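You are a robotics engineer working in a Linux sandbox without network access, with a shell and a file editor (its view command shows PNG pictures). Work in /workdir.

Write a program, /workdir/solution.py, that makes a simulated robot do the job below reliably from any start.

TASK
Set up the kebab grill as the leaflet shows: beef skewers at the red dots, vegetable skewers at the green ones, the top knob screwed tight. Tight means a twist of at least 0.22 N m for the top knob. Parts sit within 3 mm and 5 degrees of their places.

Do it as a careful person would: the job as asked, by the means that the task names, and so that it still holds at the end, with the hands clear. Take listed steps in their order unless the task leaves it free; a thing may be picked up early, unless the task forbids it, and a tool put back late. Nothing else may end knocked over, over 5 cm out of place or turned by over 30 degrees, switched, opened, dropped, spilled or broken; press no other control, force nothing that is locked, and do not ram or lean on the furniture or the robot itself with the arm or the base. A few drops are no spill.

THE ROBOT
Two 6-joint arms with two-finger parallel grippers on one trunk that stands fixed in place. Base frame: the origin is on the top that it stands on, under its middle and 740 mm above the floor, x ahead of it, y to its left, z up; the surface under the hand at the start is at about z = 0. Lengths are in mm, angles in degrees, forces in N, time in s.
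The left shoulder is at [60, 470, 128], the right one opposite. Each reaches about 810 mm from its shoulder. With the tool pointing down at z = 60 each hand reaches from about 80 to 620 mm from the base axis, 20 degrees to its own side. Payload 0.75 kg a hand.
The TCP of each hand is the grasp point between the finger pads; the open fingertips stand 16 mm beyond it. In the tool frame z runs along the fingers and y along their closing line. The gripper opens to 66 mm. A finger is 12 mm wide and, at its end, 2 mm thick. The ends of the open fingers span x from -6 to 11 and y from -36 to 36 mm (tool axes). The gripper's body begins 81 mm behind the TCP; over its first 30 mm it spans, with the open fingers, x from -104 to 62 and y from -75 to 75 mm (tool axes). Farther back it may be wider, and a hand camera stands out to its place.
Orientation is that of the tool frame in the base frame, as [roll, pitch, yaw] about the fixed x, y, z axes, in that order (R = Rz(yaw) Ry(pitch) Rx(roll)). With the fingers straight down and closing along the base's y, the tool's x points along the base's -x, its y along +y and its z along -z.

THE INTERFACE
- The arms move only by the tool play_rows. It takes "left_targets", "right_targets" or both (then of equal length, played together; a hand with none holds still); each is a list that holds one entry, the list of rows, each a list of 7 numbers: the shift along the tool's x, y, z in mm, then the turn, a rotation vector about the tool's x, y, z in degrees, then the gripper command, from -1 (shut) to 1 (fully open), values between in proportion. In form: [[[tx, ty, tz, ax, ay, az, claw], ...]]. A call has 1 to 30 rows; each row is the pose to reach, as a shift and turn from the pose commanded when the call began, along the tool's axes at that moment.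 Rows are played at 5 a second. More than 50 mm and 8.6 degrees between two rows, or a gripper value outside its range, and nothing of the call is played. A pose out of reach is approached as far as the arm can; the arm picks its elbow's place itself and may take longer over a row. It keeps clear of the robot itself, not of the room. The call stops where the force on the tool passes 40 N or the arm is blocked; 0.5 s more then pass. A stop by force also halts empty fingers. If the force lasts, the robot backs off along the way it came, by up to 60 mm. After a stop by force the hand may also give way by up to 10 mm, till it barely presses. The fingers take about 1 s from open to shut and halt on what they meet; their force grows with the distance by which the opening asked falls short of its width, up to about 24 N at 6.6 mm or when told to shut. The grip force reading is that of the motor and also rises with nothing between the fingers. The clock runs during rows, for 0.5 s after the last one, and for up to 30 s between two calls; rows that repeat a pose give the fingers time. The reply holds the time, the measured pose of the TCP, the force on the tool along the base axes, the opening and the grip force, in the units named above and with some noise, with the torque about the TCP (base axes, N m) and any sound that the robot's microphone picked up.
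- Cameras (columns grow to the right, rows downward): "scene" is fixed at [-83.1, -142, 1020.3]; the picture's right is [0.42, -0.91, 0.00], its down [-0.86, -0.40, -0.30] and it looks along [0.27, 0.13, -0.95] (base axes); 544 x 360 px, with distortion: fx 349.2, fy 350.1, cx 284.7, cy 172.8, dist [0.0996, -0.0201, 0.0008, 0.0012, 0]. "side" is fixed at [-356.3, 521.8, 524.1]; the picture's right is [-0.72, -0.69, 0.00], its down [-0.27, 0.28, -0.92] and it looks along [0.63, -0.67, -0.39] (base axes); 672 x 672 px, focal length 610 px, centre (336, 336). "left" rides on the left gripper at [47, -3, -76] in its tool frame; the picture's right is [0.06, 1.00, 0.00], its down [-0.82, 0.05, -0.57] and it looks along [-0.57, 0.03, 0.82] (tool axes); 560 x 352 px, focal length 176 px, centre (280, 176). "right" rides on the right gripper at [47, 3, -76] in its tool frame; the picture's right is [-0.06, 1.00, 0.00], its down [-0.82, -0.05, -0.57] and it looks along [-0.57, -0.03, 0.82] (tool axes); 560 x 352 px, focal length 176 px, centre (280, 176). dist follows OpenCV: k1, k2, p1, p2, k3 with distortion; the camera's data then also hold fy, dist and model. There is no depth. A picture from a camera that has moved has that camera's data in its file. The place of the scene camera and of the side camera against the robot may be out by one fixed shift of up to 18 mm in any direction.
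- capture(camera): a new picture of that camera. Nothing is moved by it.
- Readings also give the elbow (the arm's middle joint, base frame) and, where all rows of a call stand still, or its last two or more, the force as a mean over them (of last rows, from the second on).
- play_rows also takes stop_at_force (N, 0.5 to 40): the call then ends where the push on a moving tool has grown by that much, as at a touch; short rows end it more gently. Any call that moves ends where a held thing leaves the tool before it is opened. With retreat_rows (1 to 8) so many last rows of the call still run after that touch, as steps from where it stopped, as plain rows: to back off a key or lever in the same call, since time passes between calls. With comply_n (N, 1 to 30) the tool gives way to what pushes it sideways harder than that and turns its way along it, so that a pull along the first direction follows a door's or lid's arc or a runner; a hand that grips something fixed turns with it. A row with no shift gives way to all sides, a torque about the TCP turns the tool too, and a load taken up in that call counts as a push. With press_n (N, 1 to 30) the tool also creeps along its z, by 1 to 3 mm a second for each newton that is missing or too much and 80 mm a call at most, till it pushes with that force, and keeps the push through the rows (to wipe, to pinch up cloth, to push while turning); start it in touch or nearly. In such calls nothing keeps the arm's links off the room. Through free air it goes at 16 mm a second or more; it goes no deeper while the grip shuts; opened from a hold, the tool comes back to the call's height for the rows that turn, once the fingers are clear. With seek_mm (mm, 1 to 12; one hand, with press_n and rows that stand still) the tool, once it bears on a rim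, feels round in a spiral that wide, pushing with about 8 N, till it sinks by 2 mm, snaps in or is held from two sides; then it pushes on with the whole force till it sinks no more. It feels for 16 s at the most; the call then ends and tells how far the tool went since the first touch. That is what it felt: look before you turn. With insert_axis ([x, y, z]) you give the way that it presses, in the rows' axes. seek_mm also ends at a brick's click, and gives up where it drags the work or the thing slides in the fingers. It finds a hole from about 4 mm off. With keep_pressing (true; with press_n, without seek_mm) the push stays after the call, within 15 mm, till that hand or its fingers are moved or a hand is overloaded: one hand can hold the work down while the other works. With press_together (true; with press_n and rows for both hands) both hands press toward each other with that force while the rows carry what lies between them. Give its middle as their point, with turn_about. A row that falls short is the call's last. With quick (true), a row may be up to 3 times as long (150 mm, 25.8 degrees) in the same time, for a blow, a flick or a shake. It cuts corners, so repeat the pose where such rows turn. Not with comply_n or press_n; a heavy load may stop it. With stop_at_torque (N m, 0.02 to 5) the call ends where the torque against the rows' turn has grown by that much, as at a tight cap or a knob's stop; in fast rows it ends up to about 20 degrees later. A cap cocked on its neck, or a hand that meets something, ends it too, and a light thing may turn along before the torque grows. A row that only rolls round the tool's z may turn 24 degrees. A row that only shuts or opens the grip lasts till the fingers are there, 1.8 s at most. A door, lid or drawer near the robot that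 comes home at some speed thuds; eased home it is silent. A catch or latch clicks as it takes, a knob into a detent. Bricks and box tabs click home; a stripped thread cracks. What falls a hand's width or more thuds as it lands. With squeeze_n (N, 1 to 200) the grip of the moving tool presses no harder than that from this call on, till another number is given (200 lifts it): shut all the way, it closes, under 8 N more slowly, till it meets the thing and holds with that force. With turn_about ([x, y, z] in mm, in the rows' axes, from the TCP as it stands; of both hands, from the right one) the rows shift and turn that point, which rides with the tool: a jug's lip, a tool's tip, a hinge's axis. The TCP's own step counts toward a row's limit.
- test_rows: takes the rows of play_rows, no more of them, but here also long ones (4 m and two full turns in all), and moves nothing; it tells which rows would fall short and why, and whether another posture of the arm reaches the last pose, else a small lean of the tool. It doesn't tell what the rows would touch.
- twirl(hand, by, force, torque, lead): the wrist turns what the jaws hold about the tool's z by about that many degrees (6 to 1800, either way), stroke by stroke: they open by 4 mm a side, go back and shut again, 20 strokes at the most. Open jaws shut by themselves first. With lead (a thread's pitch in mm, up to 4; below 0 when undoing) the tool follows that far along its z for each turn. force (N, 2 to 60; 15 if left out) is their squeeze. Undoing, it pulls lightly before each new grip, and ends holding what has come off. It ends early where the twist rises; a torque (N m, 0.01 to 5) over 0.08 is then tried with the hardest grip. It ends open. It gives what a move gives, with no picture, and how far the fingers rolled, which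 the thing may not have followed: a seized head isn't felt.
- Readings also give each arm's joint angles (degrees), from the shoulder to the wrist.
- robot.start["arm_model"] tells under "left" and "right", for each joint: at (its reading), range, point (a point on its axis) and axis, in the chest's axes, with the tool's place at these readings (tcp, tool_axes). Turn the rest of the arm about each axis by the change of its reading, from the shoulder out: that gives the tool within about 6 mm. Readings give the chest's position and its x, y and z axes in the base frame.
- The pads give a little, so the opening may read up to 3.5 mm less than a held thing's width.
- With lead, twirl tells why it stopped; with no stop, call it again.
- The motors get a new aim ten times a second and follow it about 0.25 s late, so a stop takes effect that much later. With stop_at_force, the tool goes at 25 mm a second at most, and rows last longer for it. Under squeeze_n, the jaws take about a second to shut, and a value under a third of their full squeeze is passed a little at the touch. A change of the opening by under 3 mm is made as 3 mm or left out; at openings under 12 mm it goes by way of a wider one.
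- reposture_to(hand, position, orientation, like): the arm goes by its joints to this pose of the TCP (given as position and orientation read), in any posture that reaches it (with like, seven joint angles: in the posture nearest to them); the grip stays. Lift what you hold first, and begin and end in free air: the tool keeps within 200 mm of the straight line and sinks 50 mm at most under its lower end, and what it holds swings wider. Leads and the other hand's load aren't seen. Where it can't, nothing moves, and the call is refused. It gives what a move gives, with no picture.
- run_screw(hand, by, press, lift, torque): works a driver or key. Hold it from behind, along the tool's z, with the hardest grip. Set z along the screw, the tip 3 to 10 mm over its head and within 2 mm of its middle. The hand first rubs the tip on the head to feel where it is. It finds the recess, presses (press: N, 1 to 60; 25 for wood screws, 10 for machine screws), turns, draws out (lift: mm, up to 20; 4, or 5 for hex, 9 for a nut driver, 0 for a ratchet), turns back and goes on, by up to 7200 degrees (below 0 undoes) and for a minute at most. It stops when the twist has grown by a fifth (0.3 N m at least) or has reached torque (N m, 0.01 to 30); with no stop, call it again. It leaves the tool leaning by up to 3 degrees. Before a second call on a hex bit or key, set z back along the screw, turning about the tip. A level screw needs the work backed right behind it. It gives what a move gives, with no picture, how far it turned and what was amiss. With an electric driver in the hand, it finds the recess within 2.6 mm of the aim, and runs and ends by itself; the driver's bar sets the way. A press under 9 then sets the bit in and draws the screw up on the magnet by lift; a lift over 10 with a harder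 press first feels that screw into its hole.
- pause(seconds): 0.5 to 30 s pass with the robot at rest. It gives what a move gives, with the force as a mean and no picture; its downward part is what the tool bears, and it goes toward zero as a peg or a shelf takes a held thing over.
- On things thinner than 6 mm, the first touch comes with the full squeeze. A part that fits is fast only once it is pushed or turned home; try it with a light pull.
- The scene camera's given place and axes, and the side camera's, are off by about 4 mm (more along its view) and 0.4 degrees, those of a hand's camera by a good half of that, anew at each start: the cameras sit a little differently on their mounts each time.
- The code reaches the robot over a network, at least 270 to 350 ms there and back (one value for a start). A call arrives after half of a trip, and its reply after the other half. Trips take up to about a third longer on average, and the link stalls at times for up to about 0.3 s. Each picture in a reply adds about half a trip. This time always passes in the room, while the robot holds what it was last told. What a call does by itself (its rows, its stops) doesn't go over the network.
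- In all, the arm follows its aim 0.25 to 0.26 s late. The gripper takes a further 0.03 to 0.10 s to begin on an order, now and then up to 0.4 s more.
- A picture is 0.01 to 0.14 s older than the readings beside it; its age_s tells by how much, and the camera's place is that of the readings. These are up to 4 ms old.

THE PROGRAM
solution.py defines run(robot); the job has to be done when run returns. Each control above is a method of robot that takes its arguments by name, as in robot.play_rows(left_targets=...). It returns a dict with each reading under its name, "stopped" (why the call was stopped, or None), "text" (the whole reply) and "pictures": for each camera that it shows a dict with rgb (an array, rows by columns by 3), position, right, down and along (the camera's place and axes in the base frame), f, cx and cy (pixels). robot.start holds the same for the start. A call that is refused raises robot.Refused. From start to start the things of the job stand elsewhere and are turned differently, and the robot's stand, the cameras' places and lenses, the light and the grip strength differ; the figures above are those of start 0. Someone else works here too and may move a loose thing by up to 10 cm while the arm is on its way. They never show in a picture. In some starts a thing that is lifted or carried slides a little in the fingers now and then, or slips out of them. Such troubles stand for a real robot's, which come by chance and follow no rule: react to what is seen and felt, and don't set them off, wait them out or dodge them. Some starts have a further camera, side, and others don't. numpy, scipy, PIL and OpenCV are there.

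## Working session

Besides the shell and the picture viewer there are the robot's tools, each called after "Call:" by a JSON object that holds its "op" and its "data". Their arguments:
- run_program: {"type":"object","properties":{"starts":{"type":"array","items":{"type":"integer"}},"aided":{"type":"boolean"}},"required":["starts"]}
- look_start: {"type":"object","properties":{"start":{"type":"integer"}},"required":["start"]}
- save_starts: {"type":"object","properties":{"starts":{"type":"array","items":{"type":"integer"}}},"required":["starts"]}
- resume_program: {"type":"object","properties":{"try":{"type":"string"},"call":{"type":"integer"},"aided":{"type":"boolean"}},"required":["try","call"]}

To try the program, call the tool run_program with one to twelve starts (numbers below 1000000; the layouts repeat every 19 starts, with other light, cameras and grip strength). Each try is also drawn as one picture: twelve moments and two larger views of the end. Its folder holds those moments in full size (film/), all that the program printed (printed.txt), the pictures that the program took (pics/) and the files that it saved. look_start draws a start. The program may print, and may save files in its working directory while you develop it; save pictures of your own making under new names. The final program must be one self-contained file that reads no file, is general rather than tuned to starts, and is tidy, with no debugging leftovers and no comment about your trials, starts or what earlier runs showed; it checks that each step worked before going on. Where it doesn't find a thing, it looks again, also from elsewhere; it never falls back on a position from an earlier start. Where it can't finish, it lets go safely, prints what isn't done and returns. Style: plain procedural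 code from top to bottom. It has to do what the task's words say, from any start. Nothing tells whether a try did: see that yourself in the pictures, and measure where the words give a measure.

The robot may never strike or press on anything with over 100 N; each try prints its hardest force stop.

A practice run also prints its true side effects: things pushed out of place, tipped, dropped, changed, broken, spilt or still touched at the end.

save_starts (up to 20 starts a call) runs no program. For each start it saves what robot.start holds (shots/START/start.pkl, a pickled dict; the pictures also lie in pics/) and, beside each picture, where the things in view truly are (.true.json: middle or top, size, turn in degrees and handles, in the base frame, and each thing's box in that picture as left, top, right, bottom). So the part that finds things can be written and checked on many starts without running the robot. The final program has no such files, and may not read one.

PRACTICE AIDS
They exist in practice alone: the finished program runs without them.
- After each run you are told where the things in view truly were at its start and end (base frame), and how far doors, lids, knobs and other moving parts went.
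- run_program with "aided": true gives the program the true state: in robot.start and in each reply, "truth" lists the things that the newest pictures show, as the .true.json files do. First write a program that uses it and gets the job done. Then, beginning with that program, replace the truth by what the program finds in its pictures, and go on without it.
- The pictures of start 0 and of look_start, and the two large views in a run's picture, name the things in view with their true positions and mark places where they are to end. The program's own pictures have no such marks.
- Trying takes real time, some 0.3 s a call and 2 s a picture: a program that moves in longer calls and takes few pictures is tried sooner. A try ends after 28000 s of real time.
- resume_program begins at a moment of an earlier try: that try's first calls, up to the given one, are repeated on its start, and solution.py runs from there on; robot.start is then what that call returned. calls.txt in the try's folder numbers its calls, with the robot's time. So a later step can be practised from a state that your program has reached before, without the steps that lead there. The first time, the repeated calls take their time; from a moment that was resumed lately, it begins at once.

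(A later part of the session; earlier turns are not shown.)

```bash
cd /workdir && sed -n 1130,1650p solution.py
```

```text
    P = apply(T, np.r_[polar(SHAPES[kind][-1][0], np.arange(6.0), top), [[0, 0, top / 2]]])
    walls = walls_round(T)
    rated = [((sample(v["open"], project(v, P)) * unblocked(v["T"][:3, 3], P, walls)).mean() ** 4 * v["T"][2, 3]
              / norm(v["T"][:3, 3] - P[-1]) ** 2, i) for i, v in enumerate(views) if "hand" in v]
    return [views[i] for worth, i in sorted(rated, reverse=True)[:count] if worth > 4e-4]


def add_heat(heat, view):
    """Adds a picture's evidence for standing parts to the sums."""
    for kind, (score, weight) in part_scores(add_shades(view)).items():
        heat[kind] = heat.get(kind, 0) + np.float32([score * weight, weight])
    del view["shades"]


def look_down(at, top=0.0, size=40.0, distances=(170, 340), unlike=None):
    """A picture of a place from above, from another side than a given one, by the hand that gets there; None if neither does."""
    P = at + np.r_[polar(size, np.arange(6.0), top), [[0, 0, 0]]]
    shunned = unit(unlike["T"][:3, 3] - at) if unlike else np.zeros(3)
    for h in sorted(HANDS, key=lambda h: norm(SHOULDER[h] - at) + dice.uniform(0, 120)):
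        park(OTHER[h])
        view = peer(h, P, walls_round(frame(at)), distances, (50, 88), lambda ways: np.minimum(norm(ways - shunned, axis=-1), 0.8) ** 2)
        if view:
            return view
    return None


def look_round(at, size, distances):
    """Pictures of a place from two sides, as far as the hands get there."""
    first = look_down(at, 0, size, distances)
    return [view for view in (first, look_down(at, 0, size, distances, first)) if view]


def on_table(at):
    return frame([at[0], at[1], grill["T"][2, 3]])


def vacant(score, lost=None):
    """The score map without the places that are taken or out of reach."""
    taken = [[*grill["T"][:2, 3], 112], [0, 0, 70]] + [[*p[:2], 40] for p in posts["rack"]] + [[*SHOULDER[h][:2], 115] for h in HANDS]
    taken += [[*p["T"][:2, 3], SHAPES[p["kind"]][0][0] + 12] for p in parts if not p["placed"] and p is not lost]
    score = score * (GRID[..., 0] > -40) * (np.abs(GRID[..., 1]) < 520)
    for x, y, r in taken:
        score[np.hypot(GRID[..., 0] - x, GRID[..., 1] - y) < r] = 0
    return score


def find_standing(views, heat, kind, count):
    """Poses of up to so many parts of a kind; doubtful ones get a closer look."""
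    found, doubtful, fair = [], [], []
    for at, height in peaks(vacant(heat[kind][0] / (heat[kind][1] + 0.2)), 0.15, 40, count + 6):
        shown = best_views(views, kind, on_table(at)) if height > {"collar": 0.2, "guard": 0.25}.get(kind, 0.35) else []
        T, share = locate(shown, kind, on_table(at), 12) if shown else (None, 0)
        if share > 0.6 or share + height > 1.3:
            found.append((share + height, T))
        else:
            doubtful.append((height, on_table(at)))
    for height, T in doubtful[:4]:
        view = look_down(T[:3, 3], SHAPES[kind][-1][2]) if len(found) < count else None
        if view:
            views.append(view)
            T, share = locate([view], kind, T, 14)
            found += [(share, T)] * int(share > 0.6 or share + height > 1.25)
            fair += [(share, T)] * int(kind == "guard" and share > 0.45)
    return [T for _, T in sorted(found or fair, key=lambda f: -f[0])[:count]]


def note_rack(views, reach):
    """Finds the rack within reach of where it was, and notes where the skewers stand that are still in it."""
    waiting = [p for p in parts if "slot" in p]
    food, slots = skewer_scores(views), np.array([p["slot"] for p in waiting])
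    rack = spot_rack(food, slots, bot["rack"], reach)
    if rack is None:
        return False
    bot["rack"] = rack
    posts["rack"] = np.array([[*p[:2], r, 0, top] for r, top in ((11, 38), (36, 9)) for p in apply(rack, RACK)])
    greenness = [food[norm(GRID - p, axis=-1) < 7].mean(0) @ [-1, 1] for p in apply(rack, slots)]
    for part, slot in zip(waiting, slots[np.argsort(greenness)]):
        part.update(slot=slot, T=raised(on_table(apply(rack, slot)), IN_RACK))
        mark_part(part)
    return True


def mark_clutter(x, gap):
    """Marks the low things that lie about on the left, but for a lane of that half width at x."""
    for side, end in ((-1, 150), (1, 690)):
        half = max(side * (end - x) - gap, 0) / 2
        slabs["clutter", side] = frame([end - side * half, 550, 0]), np.array([half, 205, 35 if half else 0])


def stand_clear():
    """Marks what is fixed in the room and takes both hands out of the picture."""
    posts["mast"] = np.array([[0, 0, 55, 0, 110], [-20, 0, 45, 0, 250], [-60, 0, 45, 200, 400], [-110, 0, 50, 350, 600]], float)
    slabs["wall"] = frame([800, 0, 0]), np.array([150, 2000, 2000])
    slabs["other kit"] = frame([450, 750, 0]), np.array([250, 300, 220])
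    mark_clutter(420, 0)
    slabs["leaflet"] = frame([440, -170, 0], turn(1, rad(28))) @ frame([100, 0, 160]), np.array([100, 280, 170])
    beware(frame([380, 0, 0]), [320, 320, 205])
    for h in HANDS:
        renew_aim(h)
        T = arms[h]["T"]
        a = bearing(T[:3, 3] - SHOULDER[h])
        glide(h, frame(T[:3, 3] + polar(-45, a, 60), turn(2, a) @ turn(1, rad(-12)) @ turn(2, -a) @ T[:3, :3]), 1.0)
    slabs["tall"] = frame([275, 40, 0]), np.array([70, 90, 260])
    for h in HANDS:
        park(h)


def survey():
    """Finds the base, the leaflet and the rack, calibrates the arms and finds all parts."""
    for _ in range(4):
        scene = add_shades(look("scene"))
        at = spot_base(scene)
        if at is None:
            continue
        grill["T"] = frame(at)
        bot["rack"] = spot_rack(skewer_scores([scene]), RACK, frame([350, 0, 0]), 420)
        if bot["rack"] is None:
            continue
        slabs.pop("tall", None)
        mark_base(25)
        beware(frame([380, 0, 0]), [280, 300, 165])
        posts["rack"] = np.array([[*bot["rack"][:2, 3], 112, 0, 205]])
        views = calibrate()
        if views:
            break
        for h in HANDS:
            correct_arm(h, np.zeros(6), arms[h]["given mount"])
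    else:
        trouble("the grill's base or the skewers aren't found")
    bot["scene shift"] = frame(np.r_[grill["T"][:2, 3] - at[:2], 0])
    scene = look("scene")
    bot["first scene"] = scene["rgb"]
    for k, slot in enumerate(RACK):
        add_part(SKEWERS[k // 3], raised(on_table(apply(bot["rack"], slot)), IN_RACK))["slot"] = slot
    if not note_rack([scene] + views, 420):
        trouble("the skewers aren't found")
    leaflet = spot_leaflet(add_shades(scene))
    if leaflet is not None:
        slabs["leaflet"] = leaflet[0] @ frame([-10, 0, 0], turn(1, rad(28))) @ frame([100, 0, 160]), np.array([100, leaflet[1] / 2 + 15, 170])
    heat = {}
    for view in [scene] + views:
        add_heat(heat, view)
    for kind, count in (("star", 1), ("guard", 1), ("collar", 1), ("cup", 6), ("knob", 1)):
        for T in find_standing(views, heat, kind, count):
            add_part(kind, T)
    beware()



# ---------------------------------------------------------------- looking for a part that is lost

# tilts at which a part can come to rest, each with the height of its foot's middle
RESTS = {"collar": ((0, 0), (180, 21), (90, 28), (30, 14)), "guard": ((0, 0), (90, 22.5)), "star": ((0, 0),),
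         "cup": ((0, 0), (118, 29.4), (75, 21), (180, 42), (22, 8)), "knob": ((0, 0), (180, 21.4), (90, 16.5)),
         **{k: ((90, 13), (75, 3), (105, 54)) for k in SKEWERS}}


def hide_known(view):
    """Marks the things whose places are known as unseen in a picture."""
    for x, y, r, foot, top in np.vstack([*posts.values(), *[arm_posts(h) for h in HANDS if h != view.get("hand")]]):
        P = np.vstack([polar(1.05 * r + 2, np.arange(12) * np.pi / 6, z) for z in np.linspace(foot, top, 4)]) + [x, y, 0]
        P = P[apply(inv(view["T"]), P)[:, 2] > 20]
        if len(P):
            cover(view, P, 1)
    T, half = slabs["leaflet"]
    P = apply(T, half * np.array([[-0.9, y, z] for y in np.linspace(-1, 1, 7) for z in np.linspace(-1, 1, 7)]))
    P = P[apply(inv(view["T"]), P)[:, 2] > 20]
    if len(P):
        cover(view, P, 1)


def strange_map(view, kind):
    """How much the picture shows, at each place, of something that may be a lost part of that kind."""
    view = dict(view, open=view["open"].copy())
    hide_known(view)
    logs = cv2.GaussianBlur(np.log(view["rgb"] + 20), (0, 0), 0.8)
    busy = np.clip(norm(np.dstack([cv2.Sobel(logs, -1, 1, 0), cv2.Sobel(logs, -1, 0, 1)]), axis=-1) / 1.2 - 0.15, 0, 1)
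    busy = food_map(view, kind) if kind in SKEWERS else busy
    if "hand" not in view:
        change = logs - cv2.GaussianBlur(np.log(bot["first scene"] + 20), (0, 0), 0.8)
        busy = busy * np.clip(cv2.dilate(norm(change - np.median(change, (0, 1)), axis=-1), np.ones((3, 3))) / 0.15 - 0.5, 0, 1)
    busy = sample(np.float32(busy * view["open"]), project(view, GRID + 15 * UP))
    busy = mean_in(busy, band(0, size_of(kind)) + band(0, 0.6 * size_of(kind))) * size_of(kind) / 25
    return busy * (GRID[..., 0] > -60) * (GRID[..., 0] < 660) * (np.abs(GRID[..., 1]) < 500)


def size_of(kind):
    return max(SHAPES[kind][0][0], SHAPES[kind][-1][2] / 2.5)


def search(view, kind, at):
    """Looks for a part that has come to rest in any way about a place; returns its pose and the share of its edges that agree."""
    out, length = norm((at - grill["T"][:3, 3])[:2]), SHAPES[kind][-1][2]
    floors = grill["T"][2, 3] + np.array([0] * int(out > RIM - 25) + [PLATE] * int(out < RIM))
    yaws = rad(np.arange(0, 180, 4) if kind == "guard" else np.arange(0, 360, 6 if kind in SKEWERS else 10))
    starts = np.array([frame([at[0], at[1], floor], turn(2, yaw)) @ frame([-length / 2 * np.sin(rad(tilt)), 0, z], turn(1, rad(tilt)))
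                       for floor in floors for tilt, z in RESTS[kind] for yaw in (yaws if tilt % 180 else [0])])
    if kind not in SKEWERS:
        return locate([view], kind, starts, 36 if kind == "guard" else 26, tries=20)
    poses = np.vstack([shifted(T, 28, 4) for T in starts])
    score = food_scores(view, kind, poses) - 0.4 * np.abs(poses[:, 2, 2])
    return locate([view], kind, poses[np.argsort(-score)[:8]], 12, tries=8) if score.max() > 0.3 else (starts[0], 0.0)


def nearness(at, scale):
    return 1 / (1 + (norm((GRID - at)[..., :2], axis=-1) / scale) ** 2)


def in_sight(view, kind, T):
    """The share of a part's edges that the fingers and the picture's border leave in view."""
    C = inv(T) @ view["T"]
    return sample(view["open"], project(view, part_edges(kind, C)[:, :3], C)).mean()


def lowest_point(kind, T):
    """How high over the table a part at this pose comes nearest to it."""
    return min(T[2, 3] + z * T[2, 2] - min(r, 13 if kind in SKEWERS else r) * norm(T[:2, 2])
               for r, foot, top in SHAPES[kind] for z in (foot, top)) - grill["T"][2, 3]


def scan(view, part, spot, guesses):
    """The best pose of a part that a hand's picture shows, among the guesses or about a spot, and the share of its edges that agree."""
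    kind = part["kind"]
    reach, lean = (14, 1e-4) if kind in SKEWERS else (9, 0.06 if kind == "star" else 0.02)
    found = [locate([view], kind, guesses, reach, 2.0, lean=lean) if len(guesses) else (None, 0.0)]
    if found[0][1] > 0.65:
        return found[0]
    places = [at for at, _ in peaks(strange_map(view, kind) * nearness(spot, 90), 0.08, 1.8 * size_of(kind), 2)]
    found += [search(view, kind, at) for at in places + [spot] * int(norm((spot - grill["T"][:3, 3])[:2]) < RIM + 40)]
    if kind not in SKEWERS:
        score, weight = part_scores(add_shades(view))[kind]
        found += [locate([view], kind, on_table(at), 14) for at, _ in peaks(vacant(score * (weight > 0.1), part) * nearness(spot, 150), 0.15, 40, 2)]
    others = np.array([p["T"][:3, 3] for p in parts if p is not part] + [[0, 0, 0]])
    found = [(T, share * min(in_sight(view, kind, T) / 0.7, 1)) for T, share in found
             if share and norm(others - T[:3, 3], axis=1).min() > 9 and lowest_point(kind, T) > -8]
    return max(found, key=lambda f: f[1], default=(None, 0.0))


def find_again(part, lasts, guesses):
    """Looks for a part: where the scene has changed, at the guessed poses, about its last places, and then all over the table."""
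    kind, top, last = part["kind"], SHAPES[part["kind"]][-1][2], lasts[0]
    posts.pop(part["name"], None)
    changes = peaks(strange_map(look("scene"), kind) * nearness(last, 200), 0.05, 1.8 * size_of(kind), 3)
    likely = [(at, []) for at, height in changes if height > 0.25] + [(G[0, :3, 3], G) for G in guesses]
    likely += [(at, []) for at, height in changes if height <= 0.25] + [(at, []) for at in lasts]
    rest = sorted((np.array([x, y, 0.0]) for x in (110, 290, 470) for y in (-330, -160, 10, 180, 330)), key=lambda at: norm(at - last))
    reach, enough = 300 if part.get("unseen") else 170, 0.55 if kind == "guard" else 0.62
    beware(on_table(last), [reach, reach, top + 15])
    for spot, poses in 2 * likely + [(at, []) for at in rest]:
        view = look_down(spot, 10, 1.3 * size_of(kind), (150 + top, 340 + top / 2))
        T, share = scan(view, part, spot, poses) if view else (None, 0.0)
        if share > enough:
            break
    beware()
    if share <= enough:
        trouble("the %s isn't found" % kind)
    part["unseen"] = False
    standing = upright(T) and kind not in SKEWERS and lowest_point(kind, T) < 8
    part["T"] = on_table(T[:3, 3]) @ frame(R=turn(2, bearing(T[:3, 0]))) if standing else T
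    mark_part(part)


def move_base(T):
    """Notes the base's new pose; what is on it has gone along."""
    for part in parts:
        if part["placed"]:
            part["T"] = T @ inv(grill["T"]) @ part["T"]
    grill["T"] = T
    mark_base()


def fit_base(view, spread, track=True):
    """False if a hand's picture shows that the base isn't where it was; small shifts are tracked."""
    B = grill["T"]
    shot = view, lambda u: inv(B @ nudge(np.r_[u[:3], 0, 0, u[3]])) @ view["T"], base_edges
    u, _, share, count = fit([shot], np.zeros(4), [spread, spread, 0.4, spread / 160])
    if track and share > 0.6 and count > 14:
        move_base(B @ nudge([u[0], u[1], 0, 0, 0, u[3]]))
    return share > 0.4 or count < 25


def find_base(h):
    """Has a free hand look, from afar and then from near, where the base is."""
    for attempt in range(4):
        B, rim = grill["T"], polar(RIM, np.arange(6.0), PLATE)
        beware(B, [120, 120, STUD_TOP])
        view = peer(h, apply(B, rim), posts["mast"], (280, 450), (40, 85))
        beware()
        if view is None:
            continue
        if fit_base(view, 0.8):
            break
        at = spot_base(add_shades(view))
        sight = sight_base(view, B if at is None or attempt == 3 else on_table(at) @ frame(R=B[:3, :3]), True)
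        if sight:
            T = view["T"] @ inv(sight[0])
            move_base(on_table(T[:3, 3]) @ frame(R=turn(2, bearing(T[:3, 0]))))
            fit_base(view, 4.0)
            view = peer(h, apply(grill["T"], rim), posts["mast"], (170, 300), (40, 85))
            if view is None or fit_base(view, 3.0):
                break
    park(h)


# ---------------------------------------------------------------- choosing grasps

# height of the fingers' lowest corner on the part, how far they reach past its axis, its width, room to open, tilts by preference
GRASPS = {"collar": (1.5, 5, 56, 10, (53, 46, 57)), "guard": (141, 12, 45, 21, (50, 60, 40, 70)),
          "cup": (19, 11, 20, 24, (25, 33, 15, 42, 50)), "star": (5.5, 6, 25, 22, (20, 30, 10, 40, 50)),
          "knob": (3, 8, 33, 22, (20, 10, 28, 36)), "ring": (-6.5, 6, 25, 20, (20, 30, 10, 40)),
          **{k: (157, 8, 9.6, 26, (25, 35, 15, 45, 55)) for k in SKEWERS}}
# where to pinch a part that is only to be put elsewhere: height, width, room to open, least and widest angle from its axis
PINCHES = {"collar": [(6, 56, 10, 20, 160)], "guard": [(140, 45, 21, 20, 120), (82, 45, 21, 70, 110)],
           "cup": [(33, 20, 24, 20, 90), (13, 52, 14, 90, 180)], "star": [(12, 25, 22, 20, 60)], "knob": [(11, 33, 22, 20, 160)],
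           **{k: [(168, 9.6, 18, 20, 140), (18, 4, 22, 60, 160)] for k in SKEWERS}}
# height of the part's foot on the grill, how far above that it meets its guide, how far above it comes in, how far above it counts as home
SEATS = {"collar": (45, 175, 222, 4), "guard": (57, 10, 213, 5.5), "cup": (45, 12, 28, 4.5), "star": (222, 32, 46, 4),
         "knob": (247, 8, 24, 3), **{k: (60, 27, 42, 5) for k in SKEWERS}}
# how much better it is to have the camera above the fingers than under them
OVERHEAD = {"collar": 0, "guard": 8, "cup": 3, "star": 0, "knob": 4, **{k: -12 for k in SKEWERS}}
AZIMUTHS = rad(np.arange(0, 360, 10))
# The star's hub has eight sides and turns in the fingers unless they lie on two of them, as at every third of these azimuths.
HUB_AZIMUTHS, HUB_FLATS = rad(np.arange(7.5, 360, 15)), 24.3
BACK, LIFT = 45.0, 45.0


def grasp_pose(kind, tilt, roll, azimuth=0.0):
    """The tool's pose in the frame of the part that it holds."""
    low, past = GRASPS[kind][:2]
    return frame([0, 0, low + past * np.cos(tilt) + 6 * np.sin(tilt)], tool_axes(azimuth, tilt, roll)) @ frame([0, 0, past - 16])


def room_for(h, T, opening, skip=()):
    """How much room the arm has at each of these tool poses; the fingertips may come closer than the rest."""
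    balls = hand_balls(opening)
    balls[:, 3] -= np.clip(balls[:, 2] + 20, 0, 30) * 0.3
    q = ik(h, T).reshape(-1, 6)
    return np.minimum(clearance(h, q, balls, tuple(skip) + (OTHER[h],)), 8 + joint_room(h, q)).reshape(T.shape[:-2])


def room_to_set(h, jaws, T, top, skip=(), wide=0.75):
    """The room to back off from these tool poses, and to go straight up from them; the jaws are a width and the room to open."""
    poses = [T @ frame([0, 0, -BACK])] + [raised(T, z) for z in np.linspace(0, top, 2 + int(top // 70))]
    return room_for(h, np.stack(poses), jaws[0] + wide * jaws[1], skip).min(0)


def room_to_take(h, part, G):
    return room_to_set(h, part["jaws"], part["T"] @ G, lift_for(part["kind"], part["T"]), [part["name"]], 1.0)


def lift_for(kind, T):
    """How far a part at this pose must be raised to be free, also of the post."""
    foot = apply(inv(grill["T"]), T[:3, 3])
    return max(SEATS[kind][0] + SEATS[kind][2] - foot[2], 10) if norm(foot[:2]) < 15 else LIFT


def seat_of(kind, place):
    """Where a part belongs: on the post, or on the peg of that number."""
    return grill["T"] @ frame(polar(0 if place is None else PEGS, (place or 0) * np.pi / 3, SEATS[kind][0]))


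def choose_move(loose, places):
    """Takes the place that is hardest to fill, and gives it with the best part, hand and grasp, and the room that the arm has."""
    kind = loose[0]["kind"]
    azimuths = HUB_AZIMUTHS if kind == "star" else AZIMUTHS
    G = np.array([[grasp_pose(kind, rad(tilt), roll, azimuths) for roll in (0, np.pi)] for tilt in GRASPS[kind][4]])
    take = np.array([[room_to_take(h, part, G) for h in HANDS] for part in loose])[..., None]
    q = np.array([[ik(h, part["T"] @ G) for h in HANDS] for part in loose])[..., None, :]
    liking = np.array([0, OVERHEAD[kind]])[:, None, None] - max(OVERHEAD[kind], 0) - 1.5 * np.arange(len(G))[:, None, None, None]
    liking = liking + 0.03 * np.minimum(take, 40) - 0.5 * np.abs(q[..., 3])
    choices = []
    for place in places:
        T = seat_of(kind, place) @ G
        room = np.array([room_to_set(h, GRASPS[kind][2:4], T, SEATS[kind][2], [p["name"] for p in loose if on_seat(p, place, 30)]) for h in HANDS])
        room = np.minimum(take, room[..., None, :])
        if kind == "star":
            room = np.where(np.abs(wrap(azimuths[:, None] - azimuths, np.pi / 3)) < 0.01, room, -99)
            room = np.minimum(room, np.min([np.roll(room.max(-1, keepdims=True), k, -2) for k in (-1, 1)], 0))
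        swirl = np.abs(q[..., 5] - np.array([ik(h, T)[..., None, :, 5] for h in HANDS]))
        worth = np.minimum(room, 18) + 3 * np.minimum(room - 6, 0) + liking - 3 * np.maximum(swirl - 2, 0)
        k = np.unravel_index(np.argmax(worth), worth.shape)
        choices.append((np.maximum(worth.max((1, 2, 3, 4, 5)), 0).sum(), place, loose[k[0]], HANDS[k[1]], G[k[2:5]], room[k]))
    return min(choices, key=lambda c: c[0] + 1000 * (c[-1] < 3))[1:]


def choose_pinch(part):
    """The hand and the grasp, as near the part's axis as can be, to take it from where it lies."""
    choices = []
    for height, width, spare, least, widest in PINCHES[part["kind"]]:
        tilts = np.arange(least, widest + 1, 10)[:, None, None]
        G = frame([0, 0, height], tool_axes(AZIMUTHS, rad(tilts), np.array([[0], [np.pi]]))) @ frame([0, 0, min(GRASPS[part["kind"]][1], 7) - 16])
        tips = apply(part["T"] @ G.reshape(-1, 4, 4), [[x, y * (width + spare + 4), 16] for x in (-6, 6) for y in (-0.5, 0.5)])
        over_table = tips[..., 2].min(1).reshape(G.shape[:3]) - grill["T"][2, 3]
        room = np.minimum([room_to_take(h, dict(part, jaws=(width, spare)), G) for h in HANDS], 6 + 3 * over_table)
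        worth = np.minimum(room, 13) + 3 * np.minimum(room - 8, 0) - 0.15 * tilts + dice.uniform(0, 1, room.shape) - 2 * len(choices)
        k = np.unravel_index(np.argmax(worth), worth.shape)
        choices += [(worth[k], (width, spare), HANDS[k[0]], G[k[1:]])] * int(room[k] > 2)
    if not choices:
        trouble("there is no room to take the " + part["kind"])
    _, part["jaws"], h, G = max(choices, key=lambda c: c[0])
    return h, G


# ---------------------------------------------------------------- taking and carrying

def hold(h, part, G):
    """Notes the tool's pose on the part that it holds."""
    part["grasp"] = G
    balls = part_balls(part["kind"])
    arms[h]["load"] = np.c_[apply(inv(G), balls[:, :3]), balls[:, 3]]


def holding(h, part):
    return abs(arms[h]["opening"] + 1.5 - part["jaws"][0]) < 4.5


def check_hold(h, part):
    if not holding(h, part):
        trouble("the %s isn't in the fingers" % part["kind"])


def pinch_of(kind, G):
    """The frame on the part's axis where the pads press, with its y along their closing line."""
    return frame(apply(G, [0, 0, 16 - GRASPS[kind][1]]) * UP, turn(2, bearing(G[:3, 1]) - np.pi / 2))


def approach(h, part, G):
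    """Goes to just before the part, with a look at it from above and one from near."""
    kind, views = part["kind"], []
    park(OTHER[h])
    set_grip(h, sum(part["jaws"]))
    for lifts in ((80, 55, 30), (0,)):
        qs = ik(h, np.array([raised(part["T"] @ G @ frame([0, 0, -BACK]), z) for z in lifts]))
        if not any(travel(h, q) for q in qs[clearance(h, qs) > (12 if lifts[0] else 0)][:1]):
            if lifts[0]:
                continue
            trouble("there is no way to the " + kind)
        view = look(h)
        if kind in SKEWERS and not upright(part["T"]) and in_sight(view, kind, part["T"]) < 0.6:
            continue
        views.append(view)
        posts.pop(part["name"], None)
        T, share = locate(views[-1:], kind, part["T"], 6 if len(views) > 1 else 22 if kind in SKEWERS else 14)
        least = 0.38 if kind in SKEWERS + ("knob",) else 0.45 if kind == "guard" else 0.5
        if share < least or "slot" in part and norm((T - part["T"])[:2, 3]) > 14:
            trouble("the %s isn't where it was" % kind)
        T = T @ frame(R=turn(2, -wrap(bearing((inv(part["T"]) @ T)[:3, 0]), np.pi / 3) * (kind != "star")))
        part["T"] = T if len(views) == 1 or upright(T) else locate(views, kind, T, 3)[0]
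        mark_part(part)


def grip(h, part, G):
    """Shuts the fingers on the part before them; the pads centre it and set its axis parallel to them."""
    kind, T = part["kind"], part["T"]
    glide(h, T @ G @ frame([0, 0, -BACK + 10]), 0.3)
    glide(h, T @ G, 0.3)
    settle(h, (0, 0, 8), 1.2, 3)
    miss = miss_at(h, (0, 0, 8))
    if norm(miss) > 7:
        trouble("the fingers don't get round the " + kind)
    set_grip(h, 0)
    check_hold(h, part)
    pinch = pinch_of(kind, G)
    P = inv(arms[h]["T"]) @ T @ pinch
    P = nudge(np.r_[P[:3, 3] * [1, 0, 1], np.cross(P[:3, 2], unit(P[:3, 2] * [1, 0, 1]))]) @ frame(R=P[:3, :3])
    posts.pop(part["name"], None)
    part.pop("slot", None)
    hold(h, part, pinch @ inv(P))


def held_pose(h, part):
    return arms[h]["T"] @ inv(part["grasp"])


def lift(h, part):
    glide(h, raised(fk(h, arms[h]["goal"]), lift_for(part["kind"], held_pose(h, part))), 0.25)
    check_hold(h, part)


def bring(h, part, seats, top):
    """Carries the part to above that one of the seats which suits the arm best, and gives its number."""
    room = room_to_set(h, part["jaws"], seats @ part["grasp"], top)
    qs = ik(h, raised(seats @ part["grasp"], top))
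    worth = np.minimum(room, 20) - 0.5 * np.abs(qs[:, 3]) - 0.3 * np.abs(qs - arms[h]["q"]).sum(1)
    best = [k for k in np.argsort(-worth)[:3] if room[k] > 1]
    for level in (True, False):
        for k in best:
            if travel(h, qs[k], 14, level):
                check_hold(h, part)
                return k
    trouble("there is no way to carry the " + part["kind"])


def measure_hold(h, part, view):
    """Finds in the hand's own picture how the part sits in the fingers."""
    kind, G = part["kind"], part["grasp"]
    pinch = pinch_of(kind, G)
    step, tip, most, slide = {"star": (1.5, 3.0, 15, 12), "guard": (1.0, 1.0, 30, 21)}.get(kind, (0.75, 2.5, 20, 18))
    x, z, pitch, yaw = (a.ravel() for a in np.meshgrid(np.arange(-4.5 // step, 5 // step + 1) * step, np.arange(-slide, 4.1, 1.5),
                                                       rad(np.arange(-most, most + 0.1, tip)), rad(np.arange(-16, 17, 2) if kind == "star" else 0)))
    poses = view["tool"] @ inv(G) @ pinch @ frame(np.c_[x, 0 * x, z], turn(1, pitch) @ turn(2, yaw)) @ inv(pinch)
    score = edge_scores(view, part_edges(kind, G @ arms[h]["mount"]), inv(view["T"]) @ poses)
    cost = 0.004 * np.hypot(x, z) + (0.5 if kind == "knob" else 0.25) * np.abs(pitch)
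    doubt = [1.0, 0.3, 1.0] + ([0.03] * 3 if kind == "star" else [0.008, 0.008 if kind == "knob" else 0.02, 1e-4])
    T, share = best_fit([view], lambda _, C: part_edges(kind, C), poses, score, cost, pinch[2, 3], lambda T: ((T @ pinch)[:3, :3], doubt), 7)
    if share > 0.45:
        hold(h, part, inv(T) @ view["tool"])


def watch(h, part, over, square):
    """The other hand's picture of a held skewer, at least so squarely from the side; None if there is no such view.

    That hand keeps clear of the holder's way down from the given pose over the cup."""
    T, closing = held_pose(h, part), arms[h]["T"][:3, 1]
    alike = np.array([p["T"][:3, 3] - T[:3, 3] for p in parts if p["kind"] == part["kind"] and p is not part])

    def liking(ways):
        aside = np.abs(np.cross(ways[:, None], alike)[..., 2]).min(1)
        return (ways @ closing) ** 4 * (np.abs(ways @ closing) > square) * np.clip(aside / 40, 0.3, 1)

    walls, last = walls_round(T) + [0, 0, 12 * (square > 0.5), 0, 0], raised(over, -50) @ frame([0, 0, -BACK])
```

```bash
cd /workdir && sed -n 1650,2000p solution.py
```

```text
    walls, last = walls_round(T) + [0, 0, 12 * (square > 0.5), 0, 0], raised(over, -50) @ frame([0, 0, -BACK])
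    sweep = np.vstack([arm_posts(h, ik(h, pose)) for pose in (arms[h]["T"], over, last)]) - [0, 0, 0, 25, 0]
    posts["sweep"] = sweep[sweep[:, 2] > 8]
    P = apply(T, np.vstack([polar(8, np.arange(4) * np.pi / 2, z) for z in (5, 30, 60, 100)]))
    view = peer(OTHER[h], P, walls, (110, 280), (-5, 28), liking)
    del posts["sweep"]
    return view


def show_skewer(h, part, over):
    """A picture from the side of a skewer held over its cup; where other parts are in the way, it is held farther out for that."""
    outward, out = unit((held_pose(h, part) - grill["T"])[:3, 3] * [1, 1, 0]), 0
    for far, square in ((0, 0.8), (60, 0.8), (35, 0.75), (60, 0.55), (60, 0.4), (35, 0.4), (0, 0.3)):
        if far != out:
            path = line(h, frame(out * outward) @ over, frame(far * outward) @ over)
            if far > out and clearance(h, path).min() < min(clearance(h, path[0])[0] - 2, 12):
                continue
            follow(h, path, 0.3)
            out = far
        view = watch(h, part, over, square)
        if view:
            break
    if out:
        glide(h, over, 0.3)
    return view


def sight_skewer(h, part, view, bare):
    """The grasp on a skewer as the other hand's picture shows it, by the food and by the rod's end if that is bare; None if unseen."""
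    kind, G = part["kind"], part["grasp"]
    pinch = pinch_of(kind, G)

    def swung(pitch, z):
        return view["tools"][h] @ inv(G) @ pinch @ frame(polar(0, pitch, z), turn(1, pitch)) @ inv(pinch)

    pitch, z = (a.ravel() for a in np.meshgrid(rad(np.arange(-21, 21.1, 0.35)), np.arange(-36, 13 if bare else 28, 1.5)))
    score = food_scores(view, kind, swung(pitch, z)) - 0.4 * np.abs(pitch) - 0.004 * np.abs(z)
    k = np.argmax(score)
    fine = pitch[k] + rad(np.arange(-1.4, 1.41, 0.07))
    rod = rod_scores(view, swung(fine, z[k])) * np.exp(-0.5 * ((fine - pitch[k]) / rad(0.9)) ** 2)
    if score[k] < 0.4:
        return None
    return inv(swung(fine[np.argmax(rod)] if bare and rod.max() > 40 else pitch[k], z[k] * (abs(z[k]) > 5))) @ view["tools"][h]


def base_in_place(h, view):
    """Checks the base in a picture of that hand, past its load."""
    for *centre, r in arms[h]["load"]:
        cover(view, centre + r * np.vstack([np.eye(3), -np.eye(3)]) * 1.3, 2, arms[h]["mount"])
    return fit_base(view, 0.8)


# ---------------------------------------------------------------- setting parts on the grill

# The skewers are all left leaning the same way round the post. The star is turned to meet them, and then back to right them.
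LEAN, STAR_TURN = 6.0, rad(-2.2)
WIGGLES = (1.5, 3.0, 4.5, 6.0)
# how far aside the foot of a long part is aimed at each try, and at what angle from the way in which its place is least sure
ASIDES = ((0, 0), (0, 0), (3, 0), (3, 180), (3, 90), (3, 270), (5.5, 0), (5.5, 180))


def round_post(place):
    return grill["T"][:3, :3] @ polar(1, (place + 1.5) * np.pi / 3)


def set_skewers():
    return [p for p in parts if p["kind"] in SKEWERS and p["placed"]]


def leans():
    """How far the handles of the skewers on the grill lean round the post."""
    return np.array([(p["T"] - seat_of(p["kind"], p["place"]))[:3, 3] @ round_post(p["place"]) for p in set_skewers()])


def on_seat(part, place, high=None):
    """Whether the part stands on that seat, or no higher than given above it."""
    kind = part["kind"]
    off = part["T"][:3, 3] - seat_of(kind, place)[:3, 3]
    return upright(part["T"]) and norm(off[:2]) < (11 if kind in SKEWERS else 4.5) and -8 < off[2] < (high or SEATS[kind][3])


def sits_well(part, place):
    """Whether the part is on its seat, and a skewer leans as it should."""
    off = (part["T"] - seat_of(part["kind"], place))[:3, 3]
    return on_seat(part, place) and (part["kind"] not in SKEWERS or norm((off - LEAN * round_post(place))[:2]) < 4.5)


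def note_placed(part, place):
    kind = part["kind"]
    part.update(placed=True, place=place, checked=False)
    posts.pop(part["name"], None)
    x, y, z = apply(inv(grill["T"]), seat_of(kind, place)[:3, 3] + (LEAN / 2 * round_post(place) if kind in SKEWERS else 0))
    grill["on"][part["name"]] = [[x, y, r, z + foot, z + top] for r, foot, top in SHAPES[kind]]
    mark_base()


def note_loose(part):
    part["placed"] = False
    grill["on"].pop(part["name"], None)
    mark_part(part)


def foot_of(h, part, seat):
    return apply(inv(seat), held_pose(h, part)[:3, 3])


def sink(h, part, seat, z, pace=0.15):
    """Sends the part's foot to that height over the seat; gives the height that it gets to."""
    glide(h, raised(seat @ part["grasp"], z), pace)
    check_hold(h, part)
    return foot_of(h, part, seat)[2]


def wiggle(h, part, seat, z, sizes=WIGGLES):
    """Circles and twists the part, ever wider, where it bears at that height; True as soon as it sinks."""
    a, twist = np.arange(19) * np.pi / 6, rad(1.5)
    if part["kind"] == "star":
        sizes, twist = (sizes, 0) if z > SEATS["star"][1] - 2.5 else (sizes[:2], twist)
    for size in sizes:
        ways = frame(polar(size * np.minimum(1, np.minimum(a, a[::-1])), 1.3 * a, z - 8), turn(2, twist * size * np.sin(a)))
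        play(h, ik(h, seat @ ways @ part["grasp"]))
        if foot_of(h, part, seat)[2] < z - 3:
            return True
    return False


def push_home(h, part, seat, start):
    """Lowers the part along its guide till it bears, with a wiggle where it sticks; True if it may be let go there."""
    kind = part["kind"]
    home = SEATS[kind][3]
    for level in np.linspace(max(start, -7), -7, 1 + int(np.ceil(max(start + 7, 0) / 22))):
        z = sink(h, part, seat, level)
        if z > max(level + 7, home):
            if kind in SKEWERS or not wiggle(h, part, seat, z, (2.0, 4.0, 6.0, 8.0, 10.0) if kind == "guard" else WIGGLES):
                return False
            z = sink(h, part, seat, level)
    if kind in ("guard", "knob"):
        wiggle(h, part, seat, z, [2.0])
        z = sink(h, part, seat, -7)
    if z < -3.5:
        z = sink(h, part, seat, -13)
    return -7 < z < home


def lower(h, part, seat):
    """Lines the part up just over its guide and lowers it; True if it goes on."""
    (_, entry, top, _), foot = SEATS[part["kind"]], inv(part["grasp"])[:3, 3]
    if top > entry + 25:
        sink(h, part, seat, top, 0.2)
        settle(h, foot, 1.5, 2)
    for level in np.linspace(top, entry + 6, 2 + (top - entry) // 24)[1:]:
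        z = sink(h, part, seat, level)
        if z > level + 7 and not (part["kind"] not in SKEWERS and wiggle(h, part, seat, z)):
            return False
    settle(h, foot, 0.7, 4)
    return push_home(h, part, seat, entry - 11)


def insert(h, part, place):
    """Carries the held part to its place and onto its guide, measuring anew for each try; gives the seat, turned as the part is."""
    kind, top, spin = part["kind"], SEATS[part["kind"]][2], None
    turns = frame(R=turn(2, AZIMUTHS[::6] if kind == "star" else AZIMUTHS))
    for attempt, (far, angle) in enumerate(ASIDES if kind in SKEWERS + ("guard",) else [(0, 0)] * 5):
        spin = turns[bring(h, part, seat_of(kind, place) @ turns, top)] if spin is None else spin
        view = look(h)
        if kind not in SKEWERS:
            measure_hold(h, part, view)
        there, over = base_in_place(h, view), fk(h, arms[h]["goal"])
        side = show_skewer(h, part, over) if there and kind in SKEWERS else None
        if not there or side and not fit_base(side, 0.8, False) or attempt == 1 and kind == "knob":
            find_base(OTHER[h])
            spin = None
            continue
        seat = seat_of(kind, place) @ spin
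        G = sight_skewer(h, part, side, True) if side else None
        if G is not None:
            slid = (held_pose(h, part) - arms[h]["T"] @ inv(G))[2, 3]
            hold(h, part, G)
            if slid > 9:
                glide(h, raised(fk(h, arms[h]["goal"]), slid), 0.2)
                continue
        aside = polar(far, bearing((seat - side["T"])[:3, 3] if side else (seat @ part["grasp"])[:3, 2]) + rad(angle))
        if lower(h, part, frame(aside) @ seat @ frame(R=turn(2, leans().mean() / PEGS if kind == "star" else 0))):
            if side:
                side = look(OTHER[h]) if norm((side["tools"][h] - over)[:2, 3]) < 20 else watch(h, part, over, 0.65)
            G = sight_skewer(h, part, side, False) if side else None
            tip = np.zeros(3) if G is None else apply(inv(seat) @ arms[h]["T"], inv(G)[:3, 3])
            if norm(tip[:2]) < 13 and tip[2] < 12:
                return seat
        sink(h, part, seat, top, 0.3)
        if kind == "star":
            break
    trouble("the %s doesn't go on" % kind)


def release(h, part):
    width, spare = part["jaws"]
    check_hold(h, part)
    part["T"] = held_pose(h, part)
    set_grip(h, width + 0.75 * spare, 2)
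    arms[h]["load"] = NOTHING
    glide(h, fk(h, arms[h]["goal"]) @ frame([0, 0, -BACK]), 0.3)


def above_seat(kind, seat):
    """The poses at which a part may be found on its guide."""
    return np.array([raised(seat, z) for z in np.arange(-5 * (kind == "knob"), 1 if kind in SKEWERS else min(SEATS[kind][1], 25) + 5, 5)])


def leave(h, part, place, seat):
    """Gives the part its last touch, lets go and looks where it is."""
    kind, z = part["kind"], foot_of(h, part, seat)[2]
    aim = raised(seat, z - 3) @ frame(R=turn(2, STAR_TURN * (kind == "star")))
    if kind in SKEWERS:
        pivot = raised(seat, 13)[:3, 3]
        glide(h, nudge(np.r_[pivot, np.cross(UP, round_post(place)) * (LEAN + 1.5) / 155]) @ frame(-pivot) @ raised(aim, 2) @ part["grasp"], 0.1)
        settle(h, (0, 0, 8), 1.2, 3)
        aim = frame(LEAN * round_post(place)) @ aim
    else:
        sink(h, part, aim, 0)
    release(h, part)
    view = look(h)
    T, share = locate([view], kind, above_seat(kind, seat), 10 if kind in SKEWERS else 3, 0.5 if kind in SKEWERS else 4.0)
    part["T"] = T if share > 0.5 else raised(aim, 3)
    part["touches"] += 1
    if not base_in_place(h, view):
        mark_part(part)
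        find_base(h)
        if not on_seat(part, place):
            trouble("the base has been moved")
        return True
    return sits_well(part, place) or part["touches"] > 2 and (on_seat(part, place) or z < SEATS[kind][3])


def take(h, part, G):
    """Goes to the part and grips it, the star anew till it is held by the flats of its hub; gives the grasp."""
    for a in rad([0, 15, -15]):
        turned = frame(R=turn(2, a)) @ G
        approach(h, part, turned)
        T = part["T"]
        grip(h, part, turned)
        if part["kind"] != "star" or arms[h]["opening"] < HUB_FLATS or a < 0:
            return turned
        release(h, part)
        part["T"] = T
        mark_part(part)


def mount(h, part, G, place):
    """Takes the part and sets it in its place; where it doesn't sit well, grips it again and presses it home."""
    kind, G = part["kind"], take(h, part, G)
    if on_seat(part, place):
        seat = frame(seat_of(kind, place)[:3, 3], part["T"][:3, :3])
    else:
        lift(h, part)
        seat = insert(h, part, place)
    for attempt in range(4):
        if leave(h, part, place, seat):
            note_placed(part, place)
            return
        if attempt < 3:
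            grip(h, part, G)
            if not push_home(h, part, seat, -7):
                break
    trouble("the %s doesn't stay in its place" % kind)


def look_at_top():
    """Pictures of the top of the grill from two sides."""
    views = look_round(apply(grill["T"], [0, 0, 240]), 66, (110, 260))
    if not views:
        trouble("there is no way to look at the top of the grill")
    if not all(fit_base(view, 0.8, False) for view in views):
        find_base(views[-1]["hand"])
    return views


def sight_handles(views, reach):
    """Notes how the skewers on the grill lean; gives those whose handles were seen."""
    seen = []
    for part in set_skewers():
        T, share = locate(views, part["kind"], frame(seat_of(part["kind"], part["place"])[:3, 3]), reach, 0.5)
        if share > 0.5:
            part["T"] = T
            seen.append(part)
    return seen


def handles_ready():
    """Whether the skewers lean as the star needs it; the first one that doesn't counts as loose again."""
    if len(sight_handles(look_at_top(), 10)) < 6:
        sight_handles(look_at_top(), 10)
    for part in set_skewers():
        if not sits_well(part, part["place"]) and part["touches"] < 6:
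            note_loose(part)
            return False
    return True


def check_rings(star):
    """Looks whether the star is down with a handle in each of its rings; if not, it counts as loose again."""
    views = look_at_top()
    T, share = locate(views, "star", above_seat("star", star_at(0)), 3, 4.0)
    star.update(T=T if share > 0.5 else star["T"], checked=True)
    rings = apply(star["T"], polar(PEGS, AZIMUTHS[::6]))
    apart = [norm((rings - part["T"][:3, 3])[:, :2], axis=1).min() for part in sight_handles(views, 16)]
    if star["touches"] < 6 and (not on_seat(star, None) or max(apart, default=0) > 11):
        note_loose(star)
        trouble("a handle has missed its ring")


def star_at(a):
    return seat_of("star", None) @ frame(R=turn(2, a))


def star_turn(star):
    return wrap(bearing((inv(grill["T"]) @ star["T"])[:3, 0]), np.pi / 3)


def best_turn():
    """The turn of the star at which it holds the skewers most upright."""
    return STAR_TURN * np.clip(leans() / 1.2, -1, 1).mean()


def star_is_true(star):
    return abs(star_turn(star) - best_turn()) < rad(1.2 + 0.2 * star["touches"]) or star["touches"] > 7


def true_star(star):
    """Turns the star by one of its rings, caged between the fingers."""
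    ends, back = (star_at(star_turn(star)), star_at(best_turn())), frame([0, 0, -BACK])
    G = np.vstack([grasp_pose("ring", rad(tilt), roll, np.pi - roll + rad([0, -20, 20])) for tilt in GRASPS["ring"][4] for roll in (0, np.pi)])
    G = (frame(R=turn(2, AZIMUTHS[::6])) @ frame([PEGS, 0, 0]) @ G[:, None]).reshape(-1, 4, 4)
    room = np.array([np.min([room_to_set(h, GRASPS["ring"][2:4], T @ G, 0, [star["name"]]) for T in ends], 0) for h in HANDS])
    i, k = np.unravel_index(np.argmax(np.minimum(room, 13) - np.linspace(0, 3, len(G))), room.shape)
    h, G = HANDS[i], G[k]
    star["touches"] += 1
    park(OTHER[h])
    set_grip(h, 43)
    if room[i, k] < 3 or not travel(h, ik(h, ends[0] @ G @ back)):
        trouble("there is no way to the star's rings")
    bot["busy"] = h, star
    glide(h, ends[0] @ G, 0.3)
    set_grip(h, 26, 2)
    glide(h, ends[1] @ G, 0.1)
    settle(h, (0, 0, 10), 0.7, 3)
    set_grip(h, 43, 2)
    glide(h, ends[1] @ G @ back, 0.3)
    star.update(T=ends[1], checked=False)
```

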